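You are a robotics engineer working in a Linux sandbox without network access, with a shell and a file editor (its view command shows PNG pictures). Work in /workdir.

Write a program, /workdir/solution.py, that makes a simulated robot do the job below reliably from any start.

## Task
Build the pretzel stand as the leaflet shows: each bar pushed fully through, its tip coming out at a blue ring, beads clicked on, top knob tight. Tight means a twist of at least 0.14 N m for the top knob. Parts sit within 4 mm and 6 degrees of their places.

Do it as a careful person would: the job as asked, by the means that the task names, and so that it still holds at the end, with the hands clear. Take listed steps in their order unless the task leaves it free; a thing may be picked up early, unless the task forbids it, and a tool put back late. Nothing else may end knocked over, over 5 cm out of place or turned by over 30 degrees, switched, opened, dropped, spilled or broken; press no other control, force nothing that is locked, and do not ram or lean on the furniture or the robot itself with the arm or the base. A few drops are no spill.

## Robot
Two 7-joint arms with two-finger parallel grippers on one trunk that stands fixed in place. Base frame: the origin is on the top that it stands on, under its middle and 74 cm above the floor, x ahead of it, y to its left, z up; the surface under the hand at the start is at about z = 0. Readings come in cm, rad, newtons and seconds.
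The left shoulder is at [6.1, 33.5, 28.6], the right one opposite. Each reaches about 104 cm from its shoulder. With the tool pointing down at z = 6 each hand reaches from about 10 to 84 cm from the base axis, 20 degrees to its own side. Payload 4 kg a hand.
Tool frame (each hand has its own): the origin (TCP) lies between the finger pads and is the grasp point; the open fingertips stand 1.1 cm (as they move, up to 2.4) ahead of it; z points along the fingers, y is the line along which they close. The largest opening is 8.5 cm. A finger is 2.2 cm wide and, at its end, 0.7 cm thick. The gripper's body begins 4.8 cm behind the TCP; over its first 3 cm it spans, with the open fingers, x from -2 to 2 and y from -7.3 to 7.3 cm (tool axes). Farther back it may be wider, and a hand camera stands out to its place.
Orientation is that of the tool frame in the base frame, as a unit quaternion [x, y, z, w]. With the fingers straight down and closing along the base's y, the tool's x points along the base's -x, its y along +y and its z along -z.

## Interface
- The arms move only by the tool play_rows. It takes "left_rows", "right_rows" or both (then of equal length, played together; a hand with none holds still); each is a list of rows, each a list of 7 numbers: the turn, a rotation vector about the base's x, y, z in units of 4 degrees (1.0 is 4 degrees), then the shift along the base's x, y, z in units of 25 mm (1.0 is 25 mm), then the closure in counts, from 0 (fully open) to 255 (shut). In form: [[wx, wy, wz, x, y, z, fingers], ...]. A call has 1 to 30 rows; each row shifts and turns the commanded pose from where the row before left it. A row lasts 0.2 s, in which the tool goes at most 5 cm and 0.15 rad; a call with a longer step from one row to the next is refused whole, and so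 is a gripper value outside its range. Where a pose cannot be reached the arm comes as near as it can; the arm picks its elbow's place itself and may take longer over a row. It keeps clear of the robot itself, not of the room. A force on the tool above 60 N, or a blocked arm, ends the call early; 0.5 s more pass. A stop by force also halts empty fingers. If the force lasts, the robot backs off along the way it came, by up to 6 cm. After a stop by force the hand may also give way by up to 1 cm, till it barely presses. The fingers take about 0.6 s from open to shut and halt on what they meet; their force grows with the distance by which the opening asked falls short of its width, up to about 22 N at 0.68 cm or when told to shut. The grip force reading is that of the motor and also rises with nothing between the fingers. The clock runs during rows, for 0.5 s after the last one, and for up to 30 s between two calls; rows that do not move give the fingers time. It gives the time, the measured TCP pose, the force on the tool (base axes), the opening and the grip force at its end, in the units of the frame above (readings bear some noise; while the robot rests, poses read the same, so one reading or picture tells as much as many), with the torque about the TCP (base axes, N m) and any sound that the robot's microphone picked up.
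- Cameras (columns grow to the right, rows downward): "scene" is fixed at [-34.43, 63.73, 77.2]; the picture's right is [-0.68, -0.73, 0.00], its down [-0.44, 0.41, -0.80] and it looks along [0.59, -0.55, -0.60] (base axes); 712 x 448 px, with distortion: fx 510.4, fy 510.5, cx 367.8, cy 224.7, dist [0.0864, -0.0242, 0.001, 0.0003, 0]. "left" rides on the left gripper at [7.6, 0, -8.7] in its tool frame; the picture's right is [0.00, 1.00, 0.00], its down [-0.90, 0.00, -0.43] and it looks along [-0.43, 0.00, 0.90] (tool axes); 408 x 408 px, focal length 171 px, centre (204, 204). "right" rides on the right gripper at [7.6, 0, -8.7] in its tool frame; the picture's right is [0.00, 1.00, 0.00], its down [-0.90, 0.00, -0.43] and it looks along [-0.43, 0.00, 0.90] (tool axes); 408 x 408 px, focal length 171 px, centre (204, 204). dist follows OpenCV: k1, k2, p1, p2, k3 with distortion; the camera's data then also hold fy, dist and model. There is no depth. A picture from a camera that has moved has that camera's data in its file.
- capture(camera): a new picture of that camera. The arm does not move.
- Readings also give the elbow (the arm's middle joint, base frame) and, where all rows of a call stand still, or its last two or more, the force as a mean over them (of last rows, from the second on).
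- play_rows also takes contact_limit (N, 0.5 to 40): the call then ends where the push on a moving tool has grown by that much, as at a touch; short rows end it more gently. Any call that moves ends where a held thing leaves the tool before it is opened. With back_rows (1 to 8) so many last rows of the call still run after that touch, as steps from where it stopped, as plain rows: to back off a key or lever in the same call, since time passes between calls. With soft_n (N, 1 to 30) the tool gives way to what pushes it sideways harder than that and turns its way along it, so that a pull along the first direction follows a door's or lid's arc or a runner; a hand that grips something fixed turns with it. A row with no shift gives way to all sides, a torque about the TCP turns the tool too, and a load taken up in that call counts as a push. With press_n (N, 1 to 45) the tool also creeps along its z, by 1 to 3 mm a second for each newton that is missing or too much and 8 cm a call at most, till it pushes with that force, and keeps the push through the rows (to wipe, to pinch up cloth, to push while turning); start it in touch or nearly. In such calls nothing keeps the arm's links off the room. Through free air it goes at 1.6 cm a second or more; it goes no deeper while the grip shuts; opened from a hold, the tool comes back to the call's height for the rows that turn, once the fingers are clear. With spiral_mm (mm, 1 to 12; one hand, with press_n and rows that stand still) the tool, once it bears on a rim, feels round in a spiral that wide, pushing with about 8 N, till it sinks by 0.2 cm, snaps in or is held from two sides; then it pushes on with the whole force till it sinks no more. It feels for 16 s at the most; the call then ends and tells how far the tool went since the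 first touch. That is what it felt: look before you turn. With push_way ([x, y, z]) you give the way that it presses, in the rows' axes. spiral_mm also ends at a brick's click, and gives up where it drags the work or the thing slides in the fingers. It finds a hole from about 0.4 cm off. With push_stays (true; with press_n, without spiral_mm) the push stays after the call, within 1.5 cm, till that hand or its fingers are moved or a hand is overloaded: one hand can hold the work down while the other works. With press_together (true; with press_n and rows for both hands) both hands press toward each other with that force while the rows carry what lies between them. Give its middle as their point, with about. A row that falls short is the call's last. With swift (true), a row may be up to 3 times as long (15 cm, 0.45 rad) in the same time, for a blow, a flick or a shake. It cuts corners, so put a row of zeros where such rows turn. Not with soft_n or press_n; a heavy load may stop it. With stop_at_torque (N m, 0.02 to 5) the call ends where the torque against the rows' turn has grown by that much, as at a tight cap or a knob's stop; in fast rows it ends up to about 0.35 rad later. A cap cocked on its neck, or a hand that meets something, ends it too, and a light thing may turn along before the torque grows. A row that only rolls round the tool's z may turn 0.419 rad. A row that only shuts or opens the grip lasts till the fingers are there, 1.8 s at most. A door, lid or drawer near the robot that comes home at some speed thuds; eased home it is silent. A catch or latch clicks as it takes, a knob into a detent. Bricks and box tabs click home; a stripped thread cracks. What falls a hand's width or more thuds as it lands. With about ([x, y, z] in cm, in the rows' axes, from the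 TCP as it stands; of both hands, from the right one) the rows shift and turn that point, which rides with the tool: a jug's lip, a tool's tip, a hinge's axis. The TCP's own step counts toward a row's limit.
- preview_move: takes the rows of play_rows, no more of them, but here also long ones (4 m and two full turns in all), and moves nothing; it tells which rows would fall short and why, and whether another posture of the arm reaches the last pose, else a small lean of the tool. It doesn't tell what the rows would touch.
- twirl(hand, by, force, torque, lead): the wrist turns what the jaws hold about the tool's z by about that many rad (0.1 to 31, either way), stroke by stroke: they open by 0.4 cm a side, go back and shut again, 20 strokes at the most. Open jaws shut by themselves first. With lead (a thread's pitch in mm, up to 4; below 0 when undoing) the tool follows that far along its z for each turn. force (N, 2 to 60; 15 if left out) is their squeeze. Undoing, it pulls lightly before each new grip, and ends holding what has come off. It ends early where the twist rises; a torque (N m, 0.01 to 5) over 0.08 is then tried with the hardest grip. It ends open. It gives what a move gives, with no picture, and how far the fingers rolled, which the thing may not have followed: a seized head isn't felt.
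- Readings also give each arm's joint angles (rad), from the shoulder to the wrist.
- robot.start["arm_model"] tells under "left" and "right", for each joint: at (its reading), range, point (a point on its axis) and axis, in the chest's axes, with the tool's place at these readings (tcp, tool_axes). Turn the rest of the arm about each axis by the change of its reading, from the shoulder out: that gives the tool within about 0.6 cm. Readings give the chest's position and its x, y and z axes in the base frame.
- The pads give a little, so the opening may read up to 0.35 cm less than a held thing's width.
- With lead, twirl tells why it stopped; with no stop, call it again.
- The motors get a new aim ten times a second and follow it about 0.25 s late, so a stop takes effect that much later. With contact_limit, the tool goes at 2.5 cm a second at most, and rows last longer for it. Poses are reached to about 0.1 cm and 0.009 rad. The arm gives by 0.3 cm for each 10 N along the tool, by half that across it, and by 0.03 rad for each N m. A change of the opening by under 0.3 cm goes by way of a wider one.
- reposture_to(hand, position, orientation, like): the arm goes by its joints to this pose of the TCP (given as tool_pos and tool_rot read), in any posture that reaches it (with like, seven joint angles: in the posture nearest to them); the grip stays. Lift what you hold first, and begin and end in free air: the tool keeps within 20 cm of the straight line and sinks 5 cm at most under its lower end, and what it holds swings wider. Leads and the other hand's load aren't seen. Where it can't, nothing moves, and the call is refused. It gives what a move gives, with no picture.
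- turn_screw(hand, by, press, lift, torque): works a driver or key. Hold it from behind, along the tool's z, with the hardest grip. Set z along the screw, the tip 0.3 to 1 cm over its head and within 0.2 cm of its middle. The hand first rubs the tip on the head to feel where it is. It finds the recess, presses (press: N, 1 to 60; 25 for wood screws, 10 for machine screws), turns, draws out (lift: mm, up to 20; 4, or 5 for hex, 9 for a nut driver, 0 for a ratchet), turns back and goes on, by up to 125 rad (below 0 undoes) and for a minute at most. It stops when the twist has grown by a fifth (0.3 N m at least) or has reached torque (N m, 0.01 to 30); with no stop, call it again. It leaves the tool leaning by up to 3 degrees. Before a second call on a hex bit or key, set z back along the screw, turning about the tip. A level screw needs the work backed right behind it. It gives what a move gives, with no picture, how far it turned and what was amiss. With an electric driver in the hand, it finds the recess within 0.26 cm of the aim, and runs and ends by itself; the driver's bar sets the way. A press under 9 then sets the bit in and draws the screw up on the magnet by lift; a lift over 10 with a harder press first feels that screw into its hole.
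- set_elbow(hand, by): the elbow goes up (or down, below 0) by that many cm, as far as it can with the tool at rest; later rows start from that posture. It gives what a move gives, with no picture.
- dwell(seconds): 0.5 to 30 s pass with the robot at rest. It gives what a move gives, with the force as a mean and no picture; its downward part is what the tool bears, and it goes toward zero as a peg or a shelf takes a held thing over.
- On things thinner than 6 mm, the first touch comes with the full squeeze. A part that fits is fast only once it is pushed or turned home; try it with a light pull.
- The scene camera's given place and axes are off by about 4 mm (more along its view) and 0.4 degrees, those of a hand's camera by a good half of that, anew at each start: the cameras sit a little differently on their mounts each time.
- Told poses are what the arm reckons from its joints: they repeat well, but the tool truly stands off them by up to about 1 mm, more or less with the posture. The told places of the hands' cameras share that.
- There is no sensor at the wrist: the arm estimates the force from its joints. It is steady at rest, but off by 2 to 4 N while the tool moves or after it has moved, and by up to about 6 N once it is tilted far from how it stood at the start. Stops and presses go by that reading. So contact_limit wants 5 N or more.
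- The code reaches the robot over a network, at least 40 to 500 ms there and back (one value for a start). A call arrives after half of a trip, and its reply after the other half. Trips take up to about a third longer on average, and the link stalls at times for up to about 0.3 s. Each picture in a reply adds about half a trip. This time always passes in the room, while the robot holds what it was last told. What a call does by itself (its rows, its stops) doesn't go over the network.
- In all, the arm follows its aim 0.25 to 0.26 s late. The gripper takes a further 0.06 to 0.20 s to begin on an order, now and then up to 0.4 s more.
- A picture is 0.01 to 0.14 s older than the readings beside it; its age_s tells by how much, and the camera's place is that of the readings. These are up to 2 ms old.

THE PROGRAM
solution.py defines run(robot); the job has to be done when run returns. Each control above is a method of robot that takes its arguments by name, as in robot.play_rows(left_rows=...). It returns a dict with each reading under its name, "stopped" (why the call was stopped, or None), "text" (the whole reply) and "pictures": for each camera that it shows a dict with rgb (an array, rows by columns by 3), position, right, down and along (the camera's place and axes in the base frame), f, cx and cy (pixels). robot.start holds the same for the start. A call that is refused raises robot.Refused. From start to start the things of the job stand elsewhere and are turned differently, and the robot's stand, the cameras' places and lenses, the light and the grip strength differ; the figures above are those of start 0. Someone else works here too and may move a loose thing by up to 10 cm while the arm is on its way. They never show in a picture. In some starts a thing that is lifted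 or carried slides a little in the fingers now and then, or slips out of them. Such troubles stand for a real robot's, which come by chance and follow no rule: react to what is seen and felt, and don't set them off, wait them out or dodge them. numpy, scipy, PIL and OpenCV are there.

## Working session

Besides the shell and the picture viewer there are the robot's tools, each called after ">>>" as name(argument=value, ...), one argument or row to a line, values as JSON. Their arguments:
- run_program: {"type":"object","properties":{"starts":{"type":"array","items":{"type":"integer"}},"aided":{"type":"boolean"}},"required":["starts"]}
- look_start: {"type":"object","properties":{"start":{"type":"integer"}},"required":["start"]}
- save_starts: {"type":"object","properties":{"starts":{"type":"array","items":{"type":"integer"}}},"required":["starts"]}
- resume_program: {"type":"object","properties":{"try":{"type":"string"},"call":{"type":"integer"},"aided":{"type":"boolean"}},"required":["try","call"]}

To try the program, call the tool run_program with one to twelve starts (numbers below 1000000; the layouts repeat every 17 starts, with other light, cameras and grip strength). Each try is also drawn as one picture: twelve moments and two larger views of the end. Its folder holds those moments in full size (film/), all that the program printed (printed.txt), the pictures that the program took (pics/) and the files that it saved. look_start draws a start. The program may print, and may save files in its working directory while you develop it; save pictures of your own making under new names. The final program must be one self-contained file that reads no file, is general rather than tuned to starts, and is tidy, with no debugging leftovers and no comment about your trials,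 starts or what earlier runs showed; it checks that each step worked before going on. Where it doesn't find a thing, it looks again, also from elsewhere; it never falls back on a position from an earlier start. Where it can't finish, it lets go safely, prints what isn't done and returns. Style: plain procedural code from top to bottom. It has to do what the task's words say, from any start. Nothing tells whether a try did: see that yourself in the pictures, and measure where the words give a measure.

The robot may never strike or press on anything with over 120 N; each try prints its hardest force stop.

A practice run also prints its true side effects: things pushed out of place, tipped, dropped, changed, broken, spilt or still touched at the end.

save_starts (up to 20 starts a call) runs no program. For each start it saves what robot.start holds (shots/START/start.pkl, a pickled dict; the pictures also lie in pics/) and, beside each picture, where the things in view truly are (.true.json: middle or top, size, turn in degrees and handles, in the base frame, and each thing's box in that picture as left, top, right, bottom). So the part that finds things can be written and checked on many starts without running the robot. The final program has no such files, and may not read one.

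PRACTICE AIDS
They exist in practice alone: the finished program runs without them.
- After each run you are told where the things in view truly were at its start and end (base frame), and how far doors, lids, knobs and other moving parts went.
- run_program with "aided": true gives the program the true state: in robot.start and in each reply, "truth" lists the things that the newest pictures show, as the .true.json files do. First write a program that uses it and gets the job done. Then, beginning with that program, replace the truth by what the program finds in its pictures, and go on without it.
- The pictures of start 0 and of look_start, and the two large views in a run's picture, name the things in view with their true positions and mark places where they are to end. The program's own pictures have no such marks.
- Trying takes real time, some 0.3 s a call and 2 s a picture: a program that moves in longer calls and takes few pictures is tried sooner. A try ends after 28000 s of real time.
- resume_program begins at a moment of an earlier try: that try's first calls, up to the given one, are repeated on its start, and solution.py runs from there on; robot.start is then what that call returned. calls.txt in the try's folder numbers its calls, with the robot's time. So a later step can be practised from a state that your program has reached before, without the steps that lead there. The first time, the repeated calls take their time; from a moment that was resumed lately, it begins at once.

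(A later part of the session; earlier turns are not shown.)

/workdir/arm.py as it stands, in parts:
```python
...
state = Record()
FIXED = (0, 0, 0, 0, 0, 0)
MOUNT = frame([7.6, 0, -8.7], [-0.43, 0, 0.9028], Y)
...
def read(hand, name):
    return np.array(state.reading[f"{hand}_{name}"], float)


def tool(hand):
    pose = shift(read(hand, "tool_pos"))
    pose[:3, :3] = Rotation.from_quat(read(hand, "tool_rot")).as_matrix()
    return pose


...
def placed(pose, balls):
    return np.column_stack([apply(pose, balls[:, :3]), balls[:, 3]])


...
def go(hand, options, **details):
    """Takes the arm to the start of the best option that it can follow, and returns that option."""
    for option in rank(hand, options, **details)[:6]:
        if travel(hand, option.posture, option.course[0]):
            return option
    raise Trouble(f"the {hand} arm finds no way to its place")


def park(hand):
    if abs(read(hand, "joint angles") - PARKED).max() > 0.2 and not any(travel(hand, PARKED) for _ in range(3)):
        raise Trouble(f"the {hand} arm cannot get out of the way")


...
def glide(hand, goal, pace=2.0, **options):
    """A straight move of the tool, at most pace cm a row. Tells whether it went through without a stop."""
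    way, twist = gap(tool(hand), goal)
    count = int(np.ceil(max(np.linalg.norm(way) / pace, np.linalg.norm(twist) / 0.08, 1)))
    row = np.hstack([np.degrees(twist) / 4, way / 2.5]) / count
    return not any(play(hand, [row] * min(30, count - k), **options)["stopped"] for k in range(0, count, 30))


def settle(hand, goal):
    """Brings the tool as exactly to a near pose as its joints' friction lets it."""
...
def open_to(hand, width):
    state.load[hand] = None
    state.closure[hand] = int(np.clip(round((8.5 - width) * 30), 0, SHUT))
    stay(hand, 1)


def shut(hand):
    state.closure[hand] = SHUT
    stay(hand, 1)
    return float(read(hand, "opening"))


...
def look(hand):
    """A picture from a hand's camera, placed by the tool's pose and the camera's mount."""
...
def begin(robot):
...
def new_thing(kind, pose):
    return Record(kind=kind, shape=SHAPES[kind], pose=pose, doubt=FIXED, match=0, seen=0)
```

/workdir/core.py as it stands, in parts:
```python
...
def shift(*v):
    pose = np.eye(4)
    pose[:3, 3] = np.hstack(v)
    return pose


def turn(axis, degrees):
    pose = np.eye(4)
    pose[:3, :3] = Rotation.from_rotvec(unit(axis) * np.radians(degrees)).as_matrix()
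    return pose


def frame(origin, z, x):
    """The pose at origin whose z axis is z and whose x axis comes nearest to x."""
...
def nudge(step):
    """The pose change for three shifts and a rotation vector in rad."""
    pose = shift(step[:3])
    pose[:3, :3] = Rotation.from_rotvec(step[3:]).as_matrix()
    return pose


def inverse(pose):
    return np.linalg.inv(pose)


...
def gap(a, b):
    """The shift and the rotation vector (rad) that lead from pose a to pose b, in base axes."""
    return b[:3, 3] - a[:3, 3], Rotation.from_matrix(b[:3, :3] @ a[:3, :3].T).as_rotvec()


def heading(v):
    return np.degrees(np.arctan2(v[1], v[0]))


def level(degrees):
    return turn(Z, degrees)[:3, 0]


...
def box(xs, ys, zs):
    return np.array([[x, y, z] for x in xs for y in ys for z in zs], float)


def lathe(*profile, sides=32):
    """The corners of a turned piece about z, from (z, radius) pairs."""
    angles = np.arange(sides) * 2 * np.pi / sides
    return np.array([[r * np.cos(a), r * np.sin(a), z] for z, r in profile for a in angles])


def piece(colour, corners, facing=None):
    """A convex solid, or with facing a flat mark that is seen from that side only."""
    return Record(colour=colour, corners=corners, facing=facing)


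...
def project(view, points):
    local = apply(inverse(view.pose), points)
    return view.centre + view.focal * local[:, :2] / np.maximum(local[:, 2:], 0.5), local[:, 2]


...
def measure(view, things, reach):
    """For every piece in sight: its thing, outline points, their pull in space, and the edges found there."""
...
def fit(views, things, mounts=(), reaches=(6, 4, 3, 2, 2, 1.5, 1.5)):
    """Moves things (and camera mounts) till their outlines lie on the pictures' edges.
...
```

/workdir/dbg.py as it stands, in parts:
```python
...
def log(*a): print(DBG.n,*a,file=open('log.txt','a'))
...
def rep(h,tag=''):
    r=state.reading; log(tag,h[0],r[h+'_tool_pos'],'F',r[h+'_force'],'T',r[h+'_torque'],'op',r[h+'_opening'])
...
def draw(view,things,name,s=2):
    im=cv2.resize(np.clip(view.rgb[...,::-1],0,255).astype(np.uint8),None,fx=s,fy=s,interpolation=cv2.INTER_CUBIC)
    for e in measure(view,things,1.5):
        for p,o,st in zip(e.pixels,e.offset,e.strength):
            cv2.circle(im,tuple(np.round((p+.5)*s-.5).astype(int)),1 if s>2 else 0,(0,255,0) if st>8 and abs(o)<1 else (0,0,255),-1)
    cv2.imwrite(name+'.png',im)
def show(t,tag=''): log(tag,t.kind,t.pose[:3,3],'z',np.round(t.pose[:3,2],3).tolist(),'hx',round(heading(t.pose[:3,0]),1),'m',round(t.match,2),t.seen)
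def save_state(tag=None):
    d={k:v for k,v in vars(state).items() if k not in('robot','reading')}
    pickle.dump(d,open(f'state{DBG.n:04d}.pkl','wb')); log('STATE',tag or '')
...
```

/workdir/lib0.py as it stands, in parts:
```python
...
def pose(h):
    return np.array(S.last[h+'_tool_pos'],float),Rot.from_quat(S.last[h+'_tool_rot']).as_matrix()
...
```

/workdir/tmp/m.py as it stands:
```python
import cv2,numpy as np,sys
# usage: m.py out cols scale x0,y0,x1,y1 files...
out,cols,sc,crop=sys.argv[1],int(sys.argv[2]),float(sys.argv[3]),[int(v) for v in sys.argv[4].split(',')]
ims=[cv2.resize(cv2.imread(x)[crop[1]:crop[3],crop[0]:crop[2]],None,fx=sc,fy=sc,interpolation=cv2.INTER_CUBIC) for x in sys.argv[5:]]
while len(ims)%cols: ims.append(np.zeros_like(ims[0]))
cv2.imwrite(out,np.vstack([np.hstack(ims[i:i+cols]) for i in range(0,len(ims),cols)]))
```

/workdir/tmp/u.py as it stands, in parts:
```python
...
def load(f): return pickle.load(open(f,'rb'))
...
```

View /workdir/tmp/a.png

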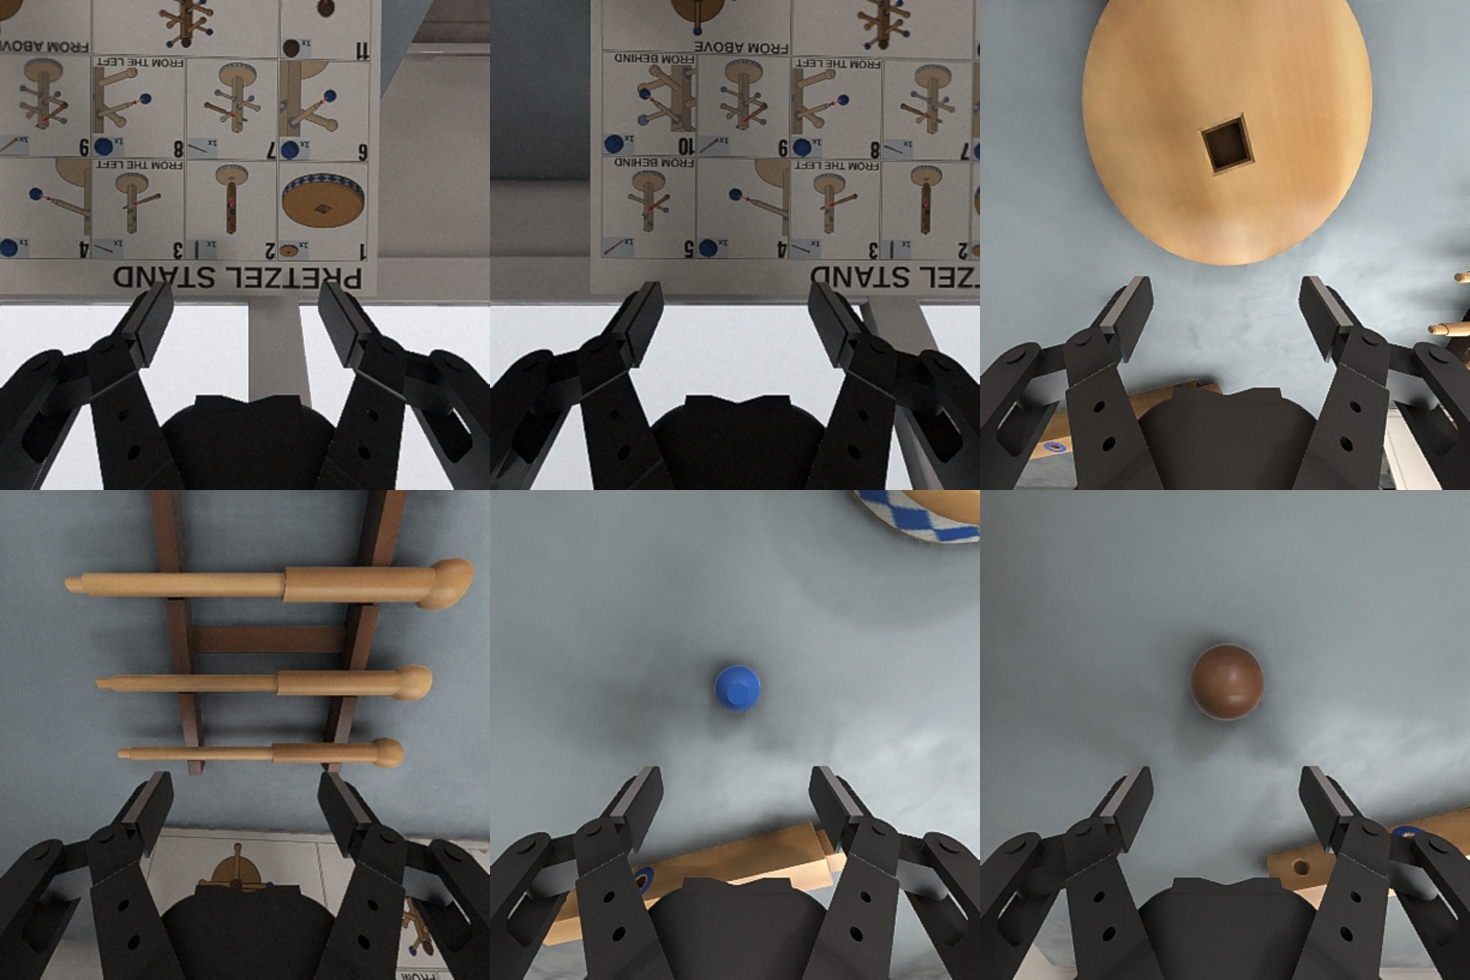

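```bash
cd /workdir && cat > e3lib.py <<'E'

def leaf_balls(c,yaw):
    T=shift(*c,0)@turn(Z,yaw+90)
    return placed(T,np.array([[-9.6+(z-2)*0.55+2.2,y,z,3.0] for y in np.linspace(-19,19,11) for z in np.linspace(2,25,7)]))
def setup0(robot):
    begin(robot)
    state.mount['left'].pose=nudge(np.r_[-0.082,-0.161,0.15,np.radians([0.205,0.143,0.103])])
    state.mount['right'].pose=nudge(np.r_[-0.052,0.164,0.298,np.radians([0.182,-0.121,-0.047])])
    for m in state.mount.values(): m.doubt=FIXED
    state.foot=new_thing('foot',frame([17.8,-1.75,3],Z,level(-72)))
    a=level(-69.14)
    state.post=new_thing('post',frame(np.array([47.07,-15.54,1.5])-11.85*a,a,Z))
    b=level(-87)
    state.bars=[new_thing('bar',frame(np.array([x,y,2.0])-0.95*b,b,Z)) for x,y in ((36.1,26),(30.9,25.8),(25.7,25.5),(20.7,25.3))]
    state.beads=[new_thing('bead',shift(x,y,1.05)) for x,y in ((31.1,-10.7),(20.5,-30.7),(12.7,-24.9),(14.6,-34.6))]
    state.knob=new_thing('knob',shift(35.6,-31.7,1.8))
    state.things=[state.foot,state.post,*state.bars,*state.beads,state.knob]
    state.scenery=leaf_balls((56.2,36.7),-91)
def camera_at(place,target,up=Z):
    return frame(place,np.asarray(target)-place,np.cross(np.asarray(target)-place,up))@inverse(MOUNT)
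def watch(hand,target,azimuths,elevations,dist=(18,22)):
    opts=[Record(cost=0.3*i+0.3*j+0.3*k+0.2*m,course=[camera_at(target+d*(np.cos(np.radians(e))*level(a)+np.sin(np.radians(e))*Z),target,up)]) for i,a in enumerate(azimuths) for j,e in enumerate(elevations) for k,d in enumerate(dist) for m,up in enumerate((Z,-Z))]
    go(hand,opts); return look(hand)
def refit(t,views,doubt,others=(),name=None):
    t.doubt=doubt; fit(views,[t,*others]); t.doubt=FIXED; show(t,name or '')
    if name:
        for i,v in enumerate(views): draw(v,[t,*others],f'{name}_{i}')
def hold(hand,t):
    t.width=shut(hand); t.in_hand=inverse(tool(hand))@t.pose; state.load[hand]=t; rep(hand,'grip '+t.kind)
def regrip(hand): t=state.load[hand]; t.in_hand=inverse(tool(hand))@t.pose
def carry_to(hand,pose): return pose@inverse(state.load[hand].in_hand)
E
cat > e3.py <<'E'
def run(robot):
    setup0(robot); foot,post=state.foot,state.post; h='right'
    park('left')
    G=frame([1.3,0,6],[-1,0,-1],[1,0,-1])
    go(h,[Record(cost=0,course=[post.pose@G@shift(0,0,-9),post.pose@G])],ignore=[post],opening=5.5)
    open_to(h,5.5)
    refit(post,[look(h)],[0,.5,.5,2,0,0],name='p0')
    glide(h,post.pose@G@shift(0,0,-1.5)); settle(h,post.pose@G); hold(h,post)
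    refit(post,[look(h)],[.2,.05,.2,.5,1,.5],name='p1'); regrip(h); log(inverse(post.in_hand))
    glide(h,shift(0,0,12)@tool(h))
    v=watch('left',foot.pose[:3,3],[0,30,60],[70,55]); refit(foot,[v],[.5,.5,0,0,0,5],name='f0')
    site=frame([36,-2,3],Z,Y)
    opts=[]
    for k in range(4):
        S=foot.pose@turn(Z,90*k)
        opts.append(Record(cost=abs(gap(S,site)[1][2]),S=S,course=[carry_to(h,shift(0,0,z)@S) for z in (7,0)]))
    park('left')
    o=go(h,opts,ignore=[foot]); log('yaw',heading(o.S[:3,0]))
    settle(h,carry_to(h,shift(0,0,2.8)@o.S))
    v=watch('left',foot.pose[:3,3]+2*Z,[90,70,110,50],[30,45])
    vs=[v,look(h)]
    refit(post,vs,[.2,.05,.2,.5,1,.5],[foot],name='p2'); regrip(h); log(inverse(post.in_hand))
    refit(foot,vs,[.2,.2,0,0,0,2],[post])
    k=round((heading(o.S[:3,0])-heading(foot.pose[:3,0]))/90); foot.pose=foot.pose@turn(Z,90*k); S=foot.pose
    settle(h,carry_to(h,shift(0,0,2.6)@S)); rep(h)
    glide(h,carry_to(h,S),0.5,contact_limit=8); rep(h,'in'); show(post)
    park('left')
    for k in (1,2,3,4):
        w,t=gap(S,site); T=shift(w*k/4+[0,0,0.03])@S@turn(Z,np.degrees(t[2])*k/4)
        glide(h,carry_to(h,T),1.0); rep(h,'drag'); show(post)
    foot.pose=post.pose.copy()
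    refit(post,[look(h)],[.2,.05,.2,.5,1,.5],name='p3')
    open_to(h,5.5); glide(h,tool(h)@shift(0,0,-7))
    v=watch('left',post.pose[:3,3]+10*Z,[140,120,160],[30,45],(24,28))
    vs=[v,look(h)]
    refit(post,vs,[.5,.5,.1,1,1,3],name='p4'); refit(foot,vs,[.5,.5,0,0,0,0],[post],name='f4')
    save_state()
E
cat > mk.sh <<'E'
#!/bin/bash
cd /workdir; cat "$@" > solution.py; python3 -m py_compile solution.py && echo built
E
chmod +x mk.sh; ./mk.sh core.py arm.py dbg.py e3lib.py e3.py
```

```text
built
```

>>> run_program(
  starts=[0],
  aided=true,
)

```text
start 0: the program crashed; ended at 50 s after 23 calls; force stops 0; side effects: ps post is still touched; picture: runs/010_start0/film.png
truly, at the start (base frame, cm): round foot middle [17.7, -1.7, 1.5], turned -162.0 degrees; square post middle [47.1, -15.6, 1.5], turned -71.0 degrees; hanging bar middle [20.7, 25.3, 2.0], turned -177.0 degrees; hanging bar middle [25.7, 25.5, 2.0], turned 3.0 degrees; hanging bar middle [30.9, 25.8, 2.0], turned 3.0 degrees; hanging bar middle [36.1, 26.0, 2.0], turned 3.0 degrees; end bead middle [31.1, -10.7, 1.1], turned 108.0 degrees; end bead middle [20.5, -30.7, 1.1], turned 48.0 degrees; end bead middle [12.7, -24.9, 1.1], turned 81.0 degrees; end bead middle [14.6, -34.6, 1.1], turned -177.0 degrees; top knob middle [35.6, -31.7, 1.8], turned -75.0 degrees; leaflet middle [56.2, 36.7, 13.3], turned -91.0 degrees; bar rest middle [28.4, 26.1, 1.0], turned -87.0 degrees
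truly, at the end (base frame, cm): round foot middle [17.7, -1.7, 1.5], turned -162.0 degrees; square post middle [18.0, -1.8, 17.6], turned -74.0 degrees; hanging bar middle [20.7, 25.3, 2.0], turned -177.0 degrees; hanging bar middle [25.7, 25.5, 2.0], turned 3.0 degrees; hanging bar middle [30.9, 25.8, 2.0], turned 3.0 degrees; hanging bar middle [36.1, 26.0, 2.0], turned 3.0 degrees; end bead middle [31.1, -10.7, 1.1], turned 108.0 degrees; end bead middle [20.5, -30.7, 1.1], turned 48.0 degrees; end bead middle [12.7, -24.9, 1.1], turned 81.0 degrees; end bead middle [14.6, -34.6, 1.1], turned -177.0 degrees; top knob middle [35.6, -31.7, 1.8], turned -75.0 degrees; bar rest middle [28.4, 26.1, 1.0], turned -87.0 degrees
Traceback (most recent call last):
  File "solution.py", line 668, in run
    v=watch('left',foot.pose[:3,3]+2*Z,[90,70,110,50],[30,45])
  File "solution.py", line 640, in watch
    go(hand,opts); return look(hand)
    ~~^^^^^^^^^^^
  File "solution.py", line 487, in go
    raise Trouble(f"the {hand} arm finds no way to its place")
<run_path>.Trouble: the left arm finds no way to its place
```

```bash
cd /workdir && cat runs/010_start0/log.txt; cut -c1-200 runs/010_start0/calls.log; cat runs/010_start0/calls.txt | tail -4; python3 tmp/m.py tmp/a.png 3 0.7 0,0,816,816 runs/010_start0/{p0_0,p1_0,f0_0}.png
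```

```text
7 p0 post [42.86 -4.45  1.5 ] z [0.356, -0.935, 0.0] hx 112.3 m 0.99 261
12 grip post r [44.96, -10.07, 2.77] F [-1.2, 0.6, 3.2] T [-0.4, -0.44, 0.1] op 3.0
13 p1 post [42.84 -4.53  1.54] z [0.356, -0.934, 0.001] hx 160.1 m 1.0 99
13 [[ 0.71  0.   -0.71  1.22]
 [ 0.   -1.   -0.   -0.01]
 [-0.71 -0.   -0.71  5.94]
 [ 0.    0.    0.    1.  ]]
17 f0 foot [17.94 -1.74  3.  ] z [0.0, -0.0, 1.0] hx -74.2 m 0.79 332
22 yaw 105.83127078365976
1 travel reposture_to l 3.2 [49.25, 15.85, 36.33] F [1.8, 0.4, 0.4] T [-0.12, 0.17, 0.03] op 8.51 q [0.09, 0.14, -0.38, 1.59, 0.14, 1.08, 1.62]  
2 travel reposture_to l 6.5 [51.9, 23.23, 44.59] F [-1.3, 0.8, -2.4] T [-0.21, -0.28, -0.09] op 8.51 q [-0.02, -0.1, -0.25, 1.75, 0.06, 0.79, 0.82]  
3 travel reposture_to l 9.8 [50.46, 32.82, 54.45] F [-1.3, -1.9, -0.4] T [0.1, 0.07, 0.27] op 8.51 q [0.0, -0.35, 0.0, 1.9, -0.01, 0.5, 0.01]  
4 travel reposture_to r 12.9 [37.33, -19.59, 16.78] F [-0.2, -0.2, 1.6] T [-0.21, -0.44, 0.15] op 8.51 q [-0.43, 0.78, -0.77, 1.69, -0.02, 1.3, 2.42]  
5 travel reposture_to r 16.0 [47.26, -15.99, 9.14] F [-3.0, 1.2, 3.6] T [-0.66, -0.75, 0.0] op 8.51 q [-0.1, 0.84, -0.05, 1.7, -0.75, 1.13, 2.52]  
6 play play_rows r 17.2 [47.26, -15.99, 9.16] F [-2.5, 1.0, 3.8] T [-0.67, -0.59, 0.02] op 5.52 q [-0.1, 0.84, -0.05, 1.7, -0.75, 1.13, 2.52]  
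8 play play_rows r 19.1 [45.37, -11.06, 3.89] F [-2.5, 0.0, 2.2] T [-0.31, -0.75, -0.1] op 5.52 q [-0.04, 0.93, -0.11, 1.77, -0.83, 0.95, 2.57]  
9 play play_rows r 20.3 [44.96, -10.12, 2.72] F [-1.6, 0.3, 1.2] T [-0.22, -0.48, 0.12] op 5.52 q [-0.04, 0.95, -0.13, 1.78, -0.86, 0.91, 2.59]  
10 play play_rows r 21.2 [45.04, -10.0, 2.89] F [-1.2, 2.4, 3.3] T [-0.67, -0.55, 0.03] op 5.52 q [-0.03, 0.94, -0.12, 1.77, -0.85, 0.91, 2.58]  
11 play play_rows r 22.1 [44.95, -10.06, 2.77] F [-1.7, 1.4, 3.0] T [-0.56, -0.55, 0.1] op 5.52 q [-0.02, 0.95, -0.11, 1.78, -0.87, 0.91, 2.6]  
12 play play_rows r 24.0 [44.96, -10.07, 2.77] F [-1.2, 0.6, 3.2] T [-0.4, -0.44, 0.1] op 3.0 q [-0.02, 0.95, -0.11, 1.78, -0.87, 0.91, 2.6]  
14 play play_rows r 26.3 [44.96, -10.05, 14.83] F [-2.6, -0.2, -0.3] T [-0.15, -0.65, -0.11] op 3.0 q [-0.01, 0.7, -0.09, 1.76, -0.79, 1.12, 2.39]  
15 travel reposture_to l 29.5 [42.79, 5.43, 30.21] F [0.5, -0.1, 0.2] T [0.14, 0.17, 0.21] op 8.51 q [0.56, 0.04, -0.11, 2.0, 0.09, 0.56, -0.74]  
16 travel reposture_to l 32.5 [17.21, -1.74, 10.5] F [1.3, 0.2, 1.7] T [-0.21, 0.34, 0.22] op 8.51 q [1.33, 0.43, -0.0, 2.1, 0.17, 0.6, -1.47]  
18 travel reposture_to l 36.0 [42.89, 5.53, 30.24] F [0.2, 0.6, -0.4] T [-0.18, -0.01, 0.07] op 8.51 q [0.73, 0.04, 0.07, 2.0, 0.07, 0.55, -0.72]  
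19 travel reposture_to l 39.1 [50.45, 32.9, 54.54] F [-1.4, -0.2, -1.2] T [0.05, -0.08, -0.13] op 8.51 q [0.0, -0.35, 0.01, 1.9, -0.0, 0.51, 0.0]  
20 travel reposture_to r 41.9 [31.57, -3.67, 14.21] F [0.0, -3.0, 0.2] T [0.23, -0.15, -0.29] op 3.0 q [0.42, 0.71, -0.06, 1.67, -0.49, 1.29, 1.82]  
21 travel reposture_to r 44.6 [25.31, -4.38, 14.07] F [0.1, 0.2, 0.2] T [0.22, 0.13, -0.11] op 3.0 q [0.84, 0.72, -0.0, 1.57, -0.14, 1.45, 1.2]  
22 travel reposture_to r 48.1 [17.59, -0.54, 15.94] F [0.4, -0.6, 1.1] T [0.64, 0.31, -0.26] op 3.0 q [1.46, 0.79, -0.02, 1.49, 0.28, 1.61, 0.28]  
23 play play_rows r 49.9 [17.63, -0.58, 11.73] F [-0.3, -1.0, -0.5] T [0.44, 0.29, -0.11] op 3.0 q [1.45, 0.86, -0.02, 1.51, 0.28, 1.53, 0.25]  
20 41.9 s reposture_to
21 44.6 s reposture_to
22 48.1 s reposture_to
23 49.9 s play_rows
```

View /workdir/tmp/a.png

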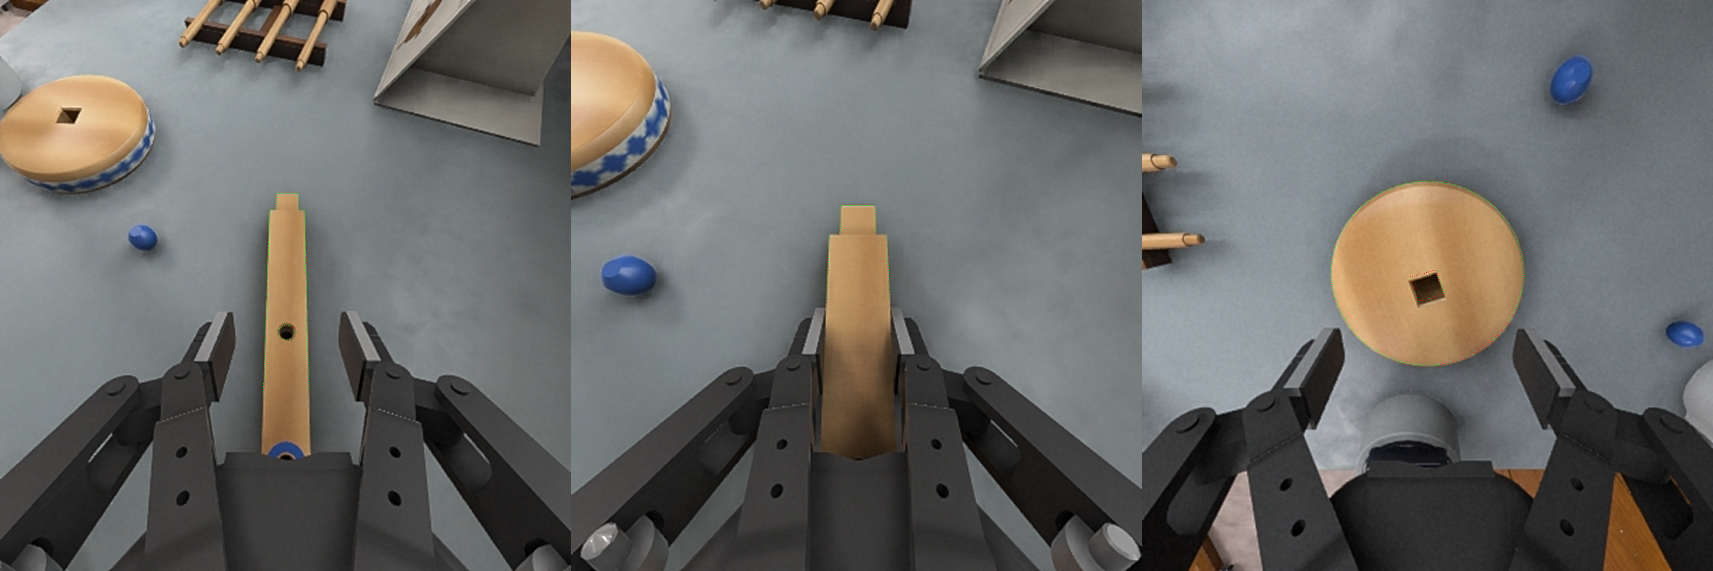

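```bash
cd /workdir && cat > tmp/off.py <<'E'
import pickle,glob,sys,json
exec(open('/workdir/core.py').read()); exec(open('/workdir/arm.py').read())
np.set_printoptions(precision=2,suppress=True,linewidth=200)
M0={'left':nudge(np.r_[-0.082,-0.161,0.15,np.radians([0.205,0.143,0.103])]),'right':nudge(np.r_[-0.052,0.164,0.298,np.radians([0.182,-0.121,-0.047])])}
def lv(p):
    d=pickle.load(open(p,'rb')); v=Record(**d) if isinstance(d,dict) else d
    v.rgb=v.rgb.astype(np.float32); v.covered=v.covered.astype(np.float32); v.pose=v.base@v.mount.pose; return v
def zoom(v,centre,half,size=700,lines=(),things=()):
    p,d=project(v,[centre]); r=half*v.focal/d[0]; s=size/(2*r); o=p[0]-r
    A=np.array([[s,0,-s*o[0]],[0,s,-s*o[1]]]); im=cv2.warpAffine(np.clip(v.rgb[...,::-1],0,255).astype(np.uint8),A,(size,size),flags=cv2.INTER_CUBIC)
    for L in lines:
        for q in (project(v,L)[0]-o)*s: cv2.circle(im,tuple(np.round(q).astype(int)),1,(0,255,0),-1)
    if things:
      for e in measure(v,things,1.5):
        for q,of,st in zip((e.pixels-o)*s,e.offset,e.strength): cv2.circle(im,tuple(np.round(q).astype(int)),1,(0,255,0) if st>8 and abs(of)<1 else (0,0,255),-1)
    return im
def grid(ims,cols,name='/workdir/tmp/a.png'):
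    ims=list(ims)
    while len(ims)%cols: ims.append(np.zeros_like(ims[0]))
    cv2.imwrite(name,np.vstack([np.hstack(ims[i:i+cols]) for i in range(0,len(ims),cols)]))
E
cat > tmp/t.py <<'E'
exec(open('/workdir/tmp/off.py').read())
vs=[lv(f'runs/010_start0/v{n:04d}.pkl') for n in (7,17)]+[lv('runs/007_start0/postL.pkl'),lv('runs/007_start0/postL2.pkl')]
c=np.array([17.76,-1.72,0])
L=[lathe((z,r),sides=90)+c for z,r in ((3,7.0),(2.5,7.5),(0,7.5))]
grid([zoom(v,c+[0,0,2],9.5,750,L) for v in vs],2)
E
python3 tmp/t.py
```

```text
(no output)
```

View /workdir/tmp/a.png

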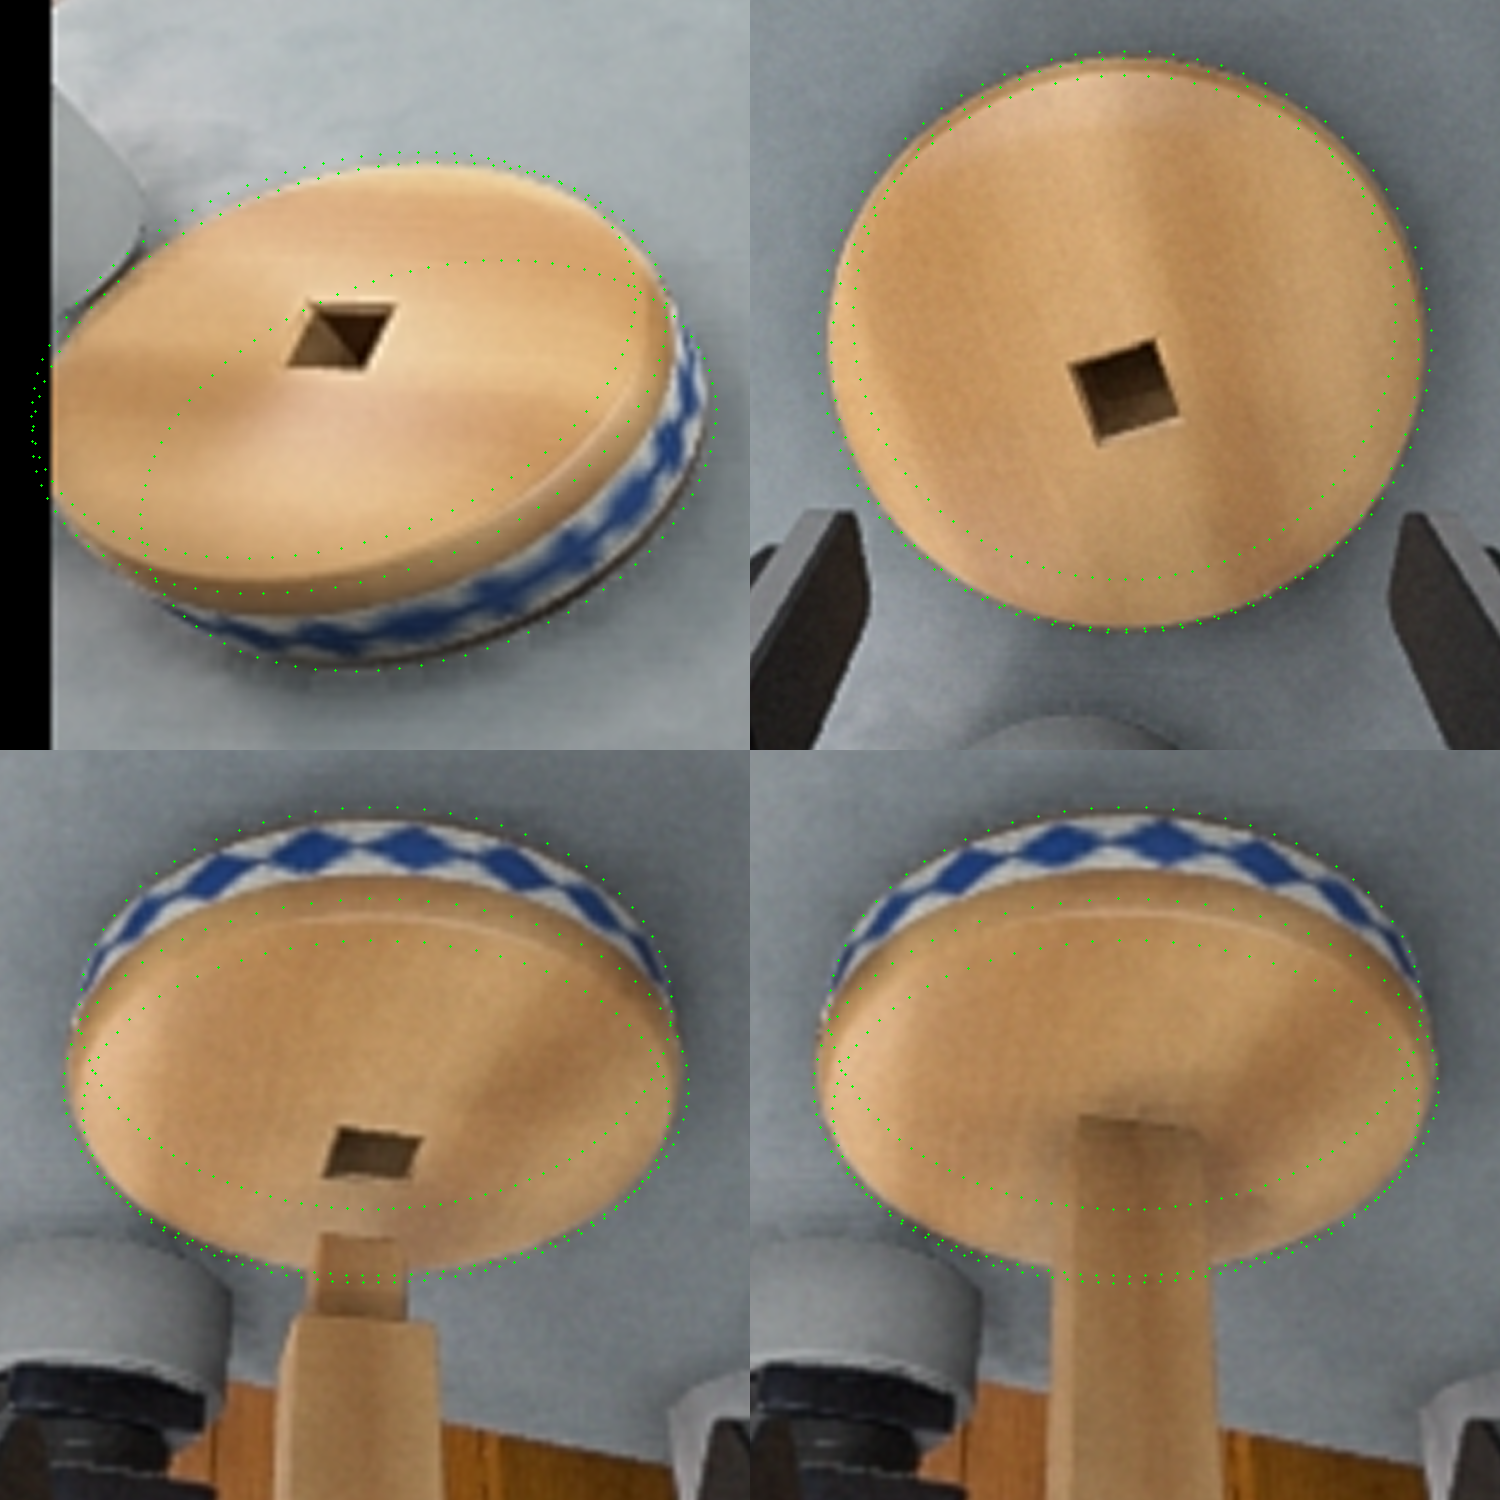

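```bash
cd /workdir && cat >> tmp/off.py <<'E'
def old(p,hand=None):
    d=pickle.load(open(p,'rb'))
    return d
def shapefit(vs,make,p0,pose0,doubt,steps=None,others=()):
    from scipy.optimize import minimize
    def cost(p,ret=False):
        t=Record(shape=make(p),pose=pose0.copy(),doubt=doubt); fit(vs,[t,*others],reaches=(3,2,1.5))
        es=[e for v in vs for e in measure(v,[t,*others],2) if e.thing is t]; o=np.hstack([e.offset for e in es]); s=np.hstack([e.strength for e in es])
        c=np.mean(np.log(1+(o[s>10]/0.3)**2))
        return (t,c,np.median(abs(o[s>10]))) if ret else c
    r=minimize(cost,p0,method='Nelder-Mead',options=dict(maxfev=150,initial_simplex=np.vstack([p0,p0+0.1*np.eye(len(p0))])))
    t,c,m=cost(r.x,True); print(np.round(r.x,3),'pose',t.pose[:3,3],round(heading(t.pose[:3,0]),2),'cost',round(c,3),'from',round(cost(p0),3),'med',round(m,2),'match',round(t.match,2)); return t
E
cat > tmp/t.py <<'E'
exec(open('/workdir/tmp/off.py').read())
d=old('runs/004_start0/foot0.pkl'); print(type(d), d.keys() if isinstance(d,dict) else vars(d).keys())
vs=[lv(f'runs/010_start0/v{n:04d}.pkl') for n in (7,13,17)]+[lv('runs/007_start0/postL.pkl'),lv('runs/007_start0/foot.pkl')]
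mk=lambda p:[piece("wood", lathe((0.0, p[0]),(p[1],p[2]), (p[3], p[4]), sides=64)), piece("dark", box((-p[5], p[5]), (-p[5], p[5]), (p[6],)), Z)]
t=shapefit(vs,mk,np.array([6.7,-.3,7.15,-1.0,7.3,1.08,-0.1]),frame([17.76,-1.72,3],Z,level(-72)),[.3,.3,0,0,0,3])
grid([zoom(v,t.pose[:3,3],9,500,things=[t]) for v in vs],3)
E
python3 tmp/t.py
```

```text
Traceback (most recent call last):
  File "/workdir/tmp/t.py", line 2, in <module>
    d=old('runs/004_start0/foot0.pkl'); print(type(d), d.keys() if isinstance(d,dict) else vars(d).keys())
                                                                                           ~~~~^^^
TypeError: vars() argument must have __dict__ attribute
```

View /workdir/tmp/a.png

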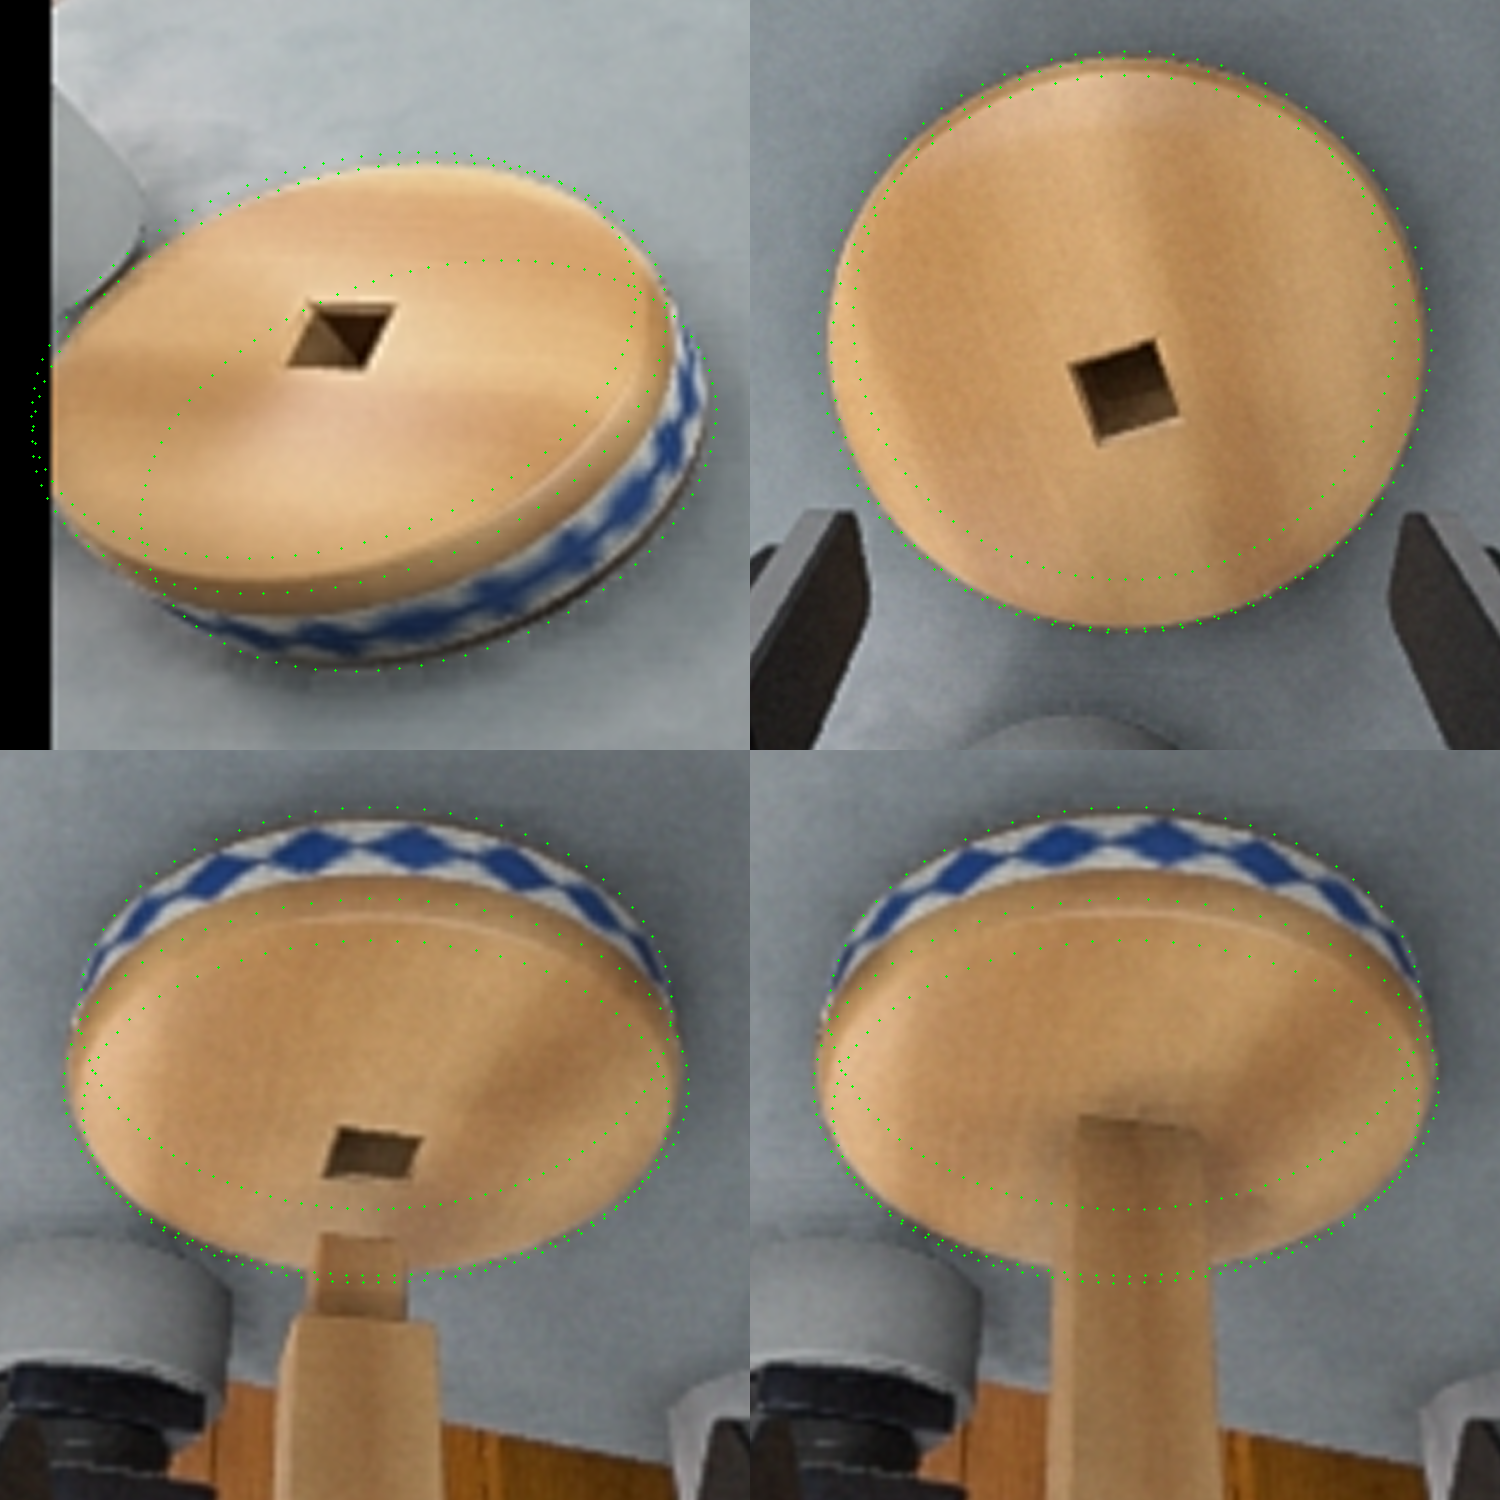

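```bash
cd /workdir && grep -n "pkl" runs/004_start0/solution.py; sed -i '/^d=old/d' tmp/t.py; python3 tmp/t.py; python3 -c "
import pickle
d=pickle.load(open('runs/004_start0/foot0.pkl','rb')); print(type(d),len(d),[type(x) for x in d]); print([x.keys() for x in d if isinstance(x,dict)])"
```

```text
32:    pickle.dump((p,{k:v for k,v in r.items() if k!='pictures'}),open(name+'.pkl','wb'))
[ 6.42 -0.39  7.21 -0.77  7.45  1.01 -0.14] pose [17.6  -1.71  3.  ] -71.61 cost 1.051 from 1.818 med 0.32 match 0.76
<class 'tuple'> 2 [<class 'dict'>, <class 'dict'>]
[dict_keys(['position', 'right', 'down', 'along', 'f', 'cx', 'cy', 'age_s', 'rgb']), dict_keys(['stopped', 'text', 'taken'])]
```

View /workdir/tmp/a.png

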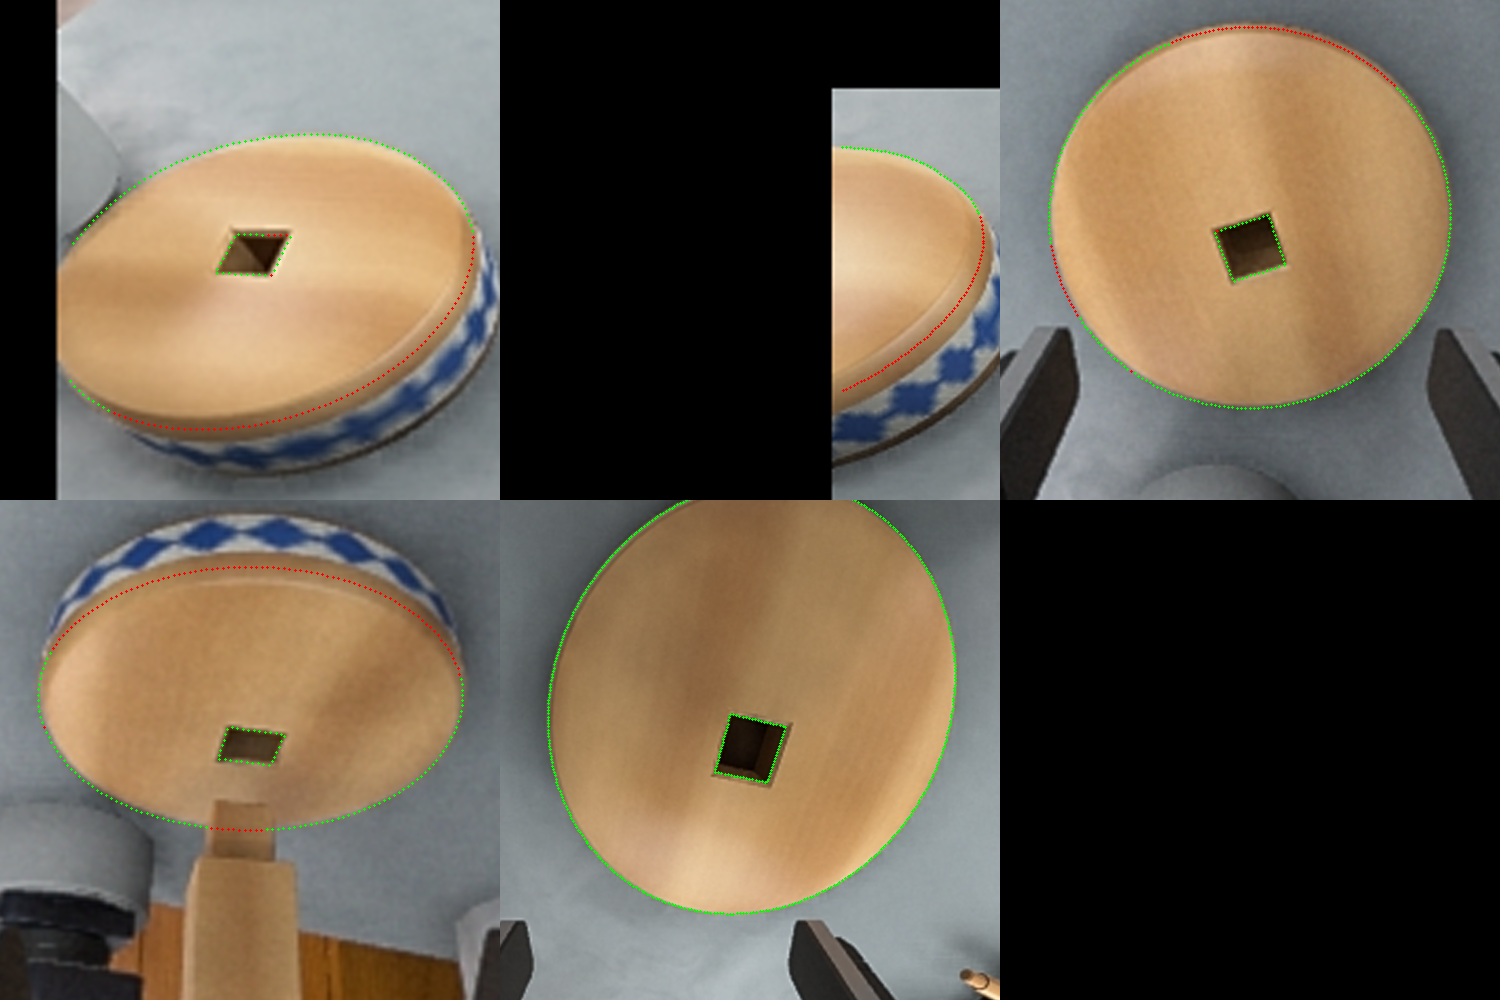

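```bash
cd /workdir && cat >> tmp/off.py <<'E'
def lv4(name,hand):
    p,_=pickle.load(open(f'/workdir/runs/004_start0/{name}.pkl','rb'))
    T=frame(p['position'],p['along'],np.array(p['right'])); cov=np.zeros((408,408),np.float32); cov[228:]=1
    v=Record(rgb=p['rgb'].astype(np.float32),base=T,mount=Record(pose=M0[hand],doubt=[0]*6),centre=np.array([203.5,203.5]),focal=p['f'],covered=cov); v.pose=v.base@v.mount.pose; return v
E
cat > tmp/t.py <<'E'
exec(open('/workdir/tmp/off.py').read())
vs=[lv(f'runs/010_start0/v{n:04d}.pkl') for n in (7,13,17)]+[lv('runs/007_start0/postL.pkl'),lv('runs/007_start0/foot.pkl')]
mk=lambda p:[piece("wood", lathe((0.0, p[0]),(p[1],p[2]), (p[3], p[4]),(p[7],7.5), sides=64)), piece("dark", box((-p[5], p[5]), (-p[5], p[5]), (p[6],)), Z)]
t=shapefit(vs,mk,np.array([6.5,-.4,7.2,-.8,7.45,1.03,-0.14,-1.35]),frame([17.76,-1.72,3],Z,level(-72)),[.3,.3,0,0,0,3])
for v in vs:
    u=Record(shape=t.shape,pose=t.pose.copy(),doubt=[.3,.3,0,0,0,3]); fit([v],[u]); print(u.pose[:3,3],heading(u.pose[:3,0]),u.match)
ims=[zoom(v,t.pose[:3,3],9,500,things=[t]) for v in vs[::2]]
b=level(-87)
vb=[lv4(f'bar{k}','left') for k in range(3)]+[lv(f'runs/009_start0/rest{k}.pkl') for k in range(3)]
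bars=[new_thing('bar',frame(np.array([x,y,2.0])-0.95*b,b,Z)) for x,y in ((36.1,26),(30.9,25.8),(25.7,25.5),(20.7,25.3))]
for x in bars: x.doubt=[.2,.5,.5,3,1,0]
fit(vb,bars)
for x in bars: print(x.pose[:3,3],x.pose[:3,2],x.match,x.seen)
ims+=[zoom(v,bars[1].pose[:3,3],11,750,things=bars) for v in vb[::3]]
cv2.imwrite('tmp/a.png',np.vstack([np.hstack(ims[:3]),np.hstack(ims[3:])]))
E
python3 tmp/t.py
```

```text
[ 6.3  -0.47  7.27 -0.83  7.46  1.02 -0.12 -1.26] pose [17.59 -1.72  3.  ] -71.66 cost 0.923 from 1.127 med 0.27 match 0.92
[17.6  -1.77  3.  ] -71.7663055668517 0.9705882352941176
[17.54 -1.71  3.  ] -71.4165539611469 1.0
[17.7  -1.76  3.  ] -71.72084299106392 0.984984984984985
[17.72 -1.7   3.  ] -71.45820537448171 0.9535864978902954
[17.58 -1.71  3.  ] -71.60338220727559 0.9978858350951374
[36.23 27.06  1.86] [ 0.05 -1.   -0.01] 0.8935447338618346 1766
[30.96 26.77  1.8 ] [ 0.06 -1.   -0.03] 0.803073967339097 2082
[25.66 26.53  1.73] [ 0.05 -1.   -0.02] 0.7578901859057501 2313
[20.6  26.25  2.01] [ 0.04 -1.   -0.  ] 0.9595854922279793 965
```

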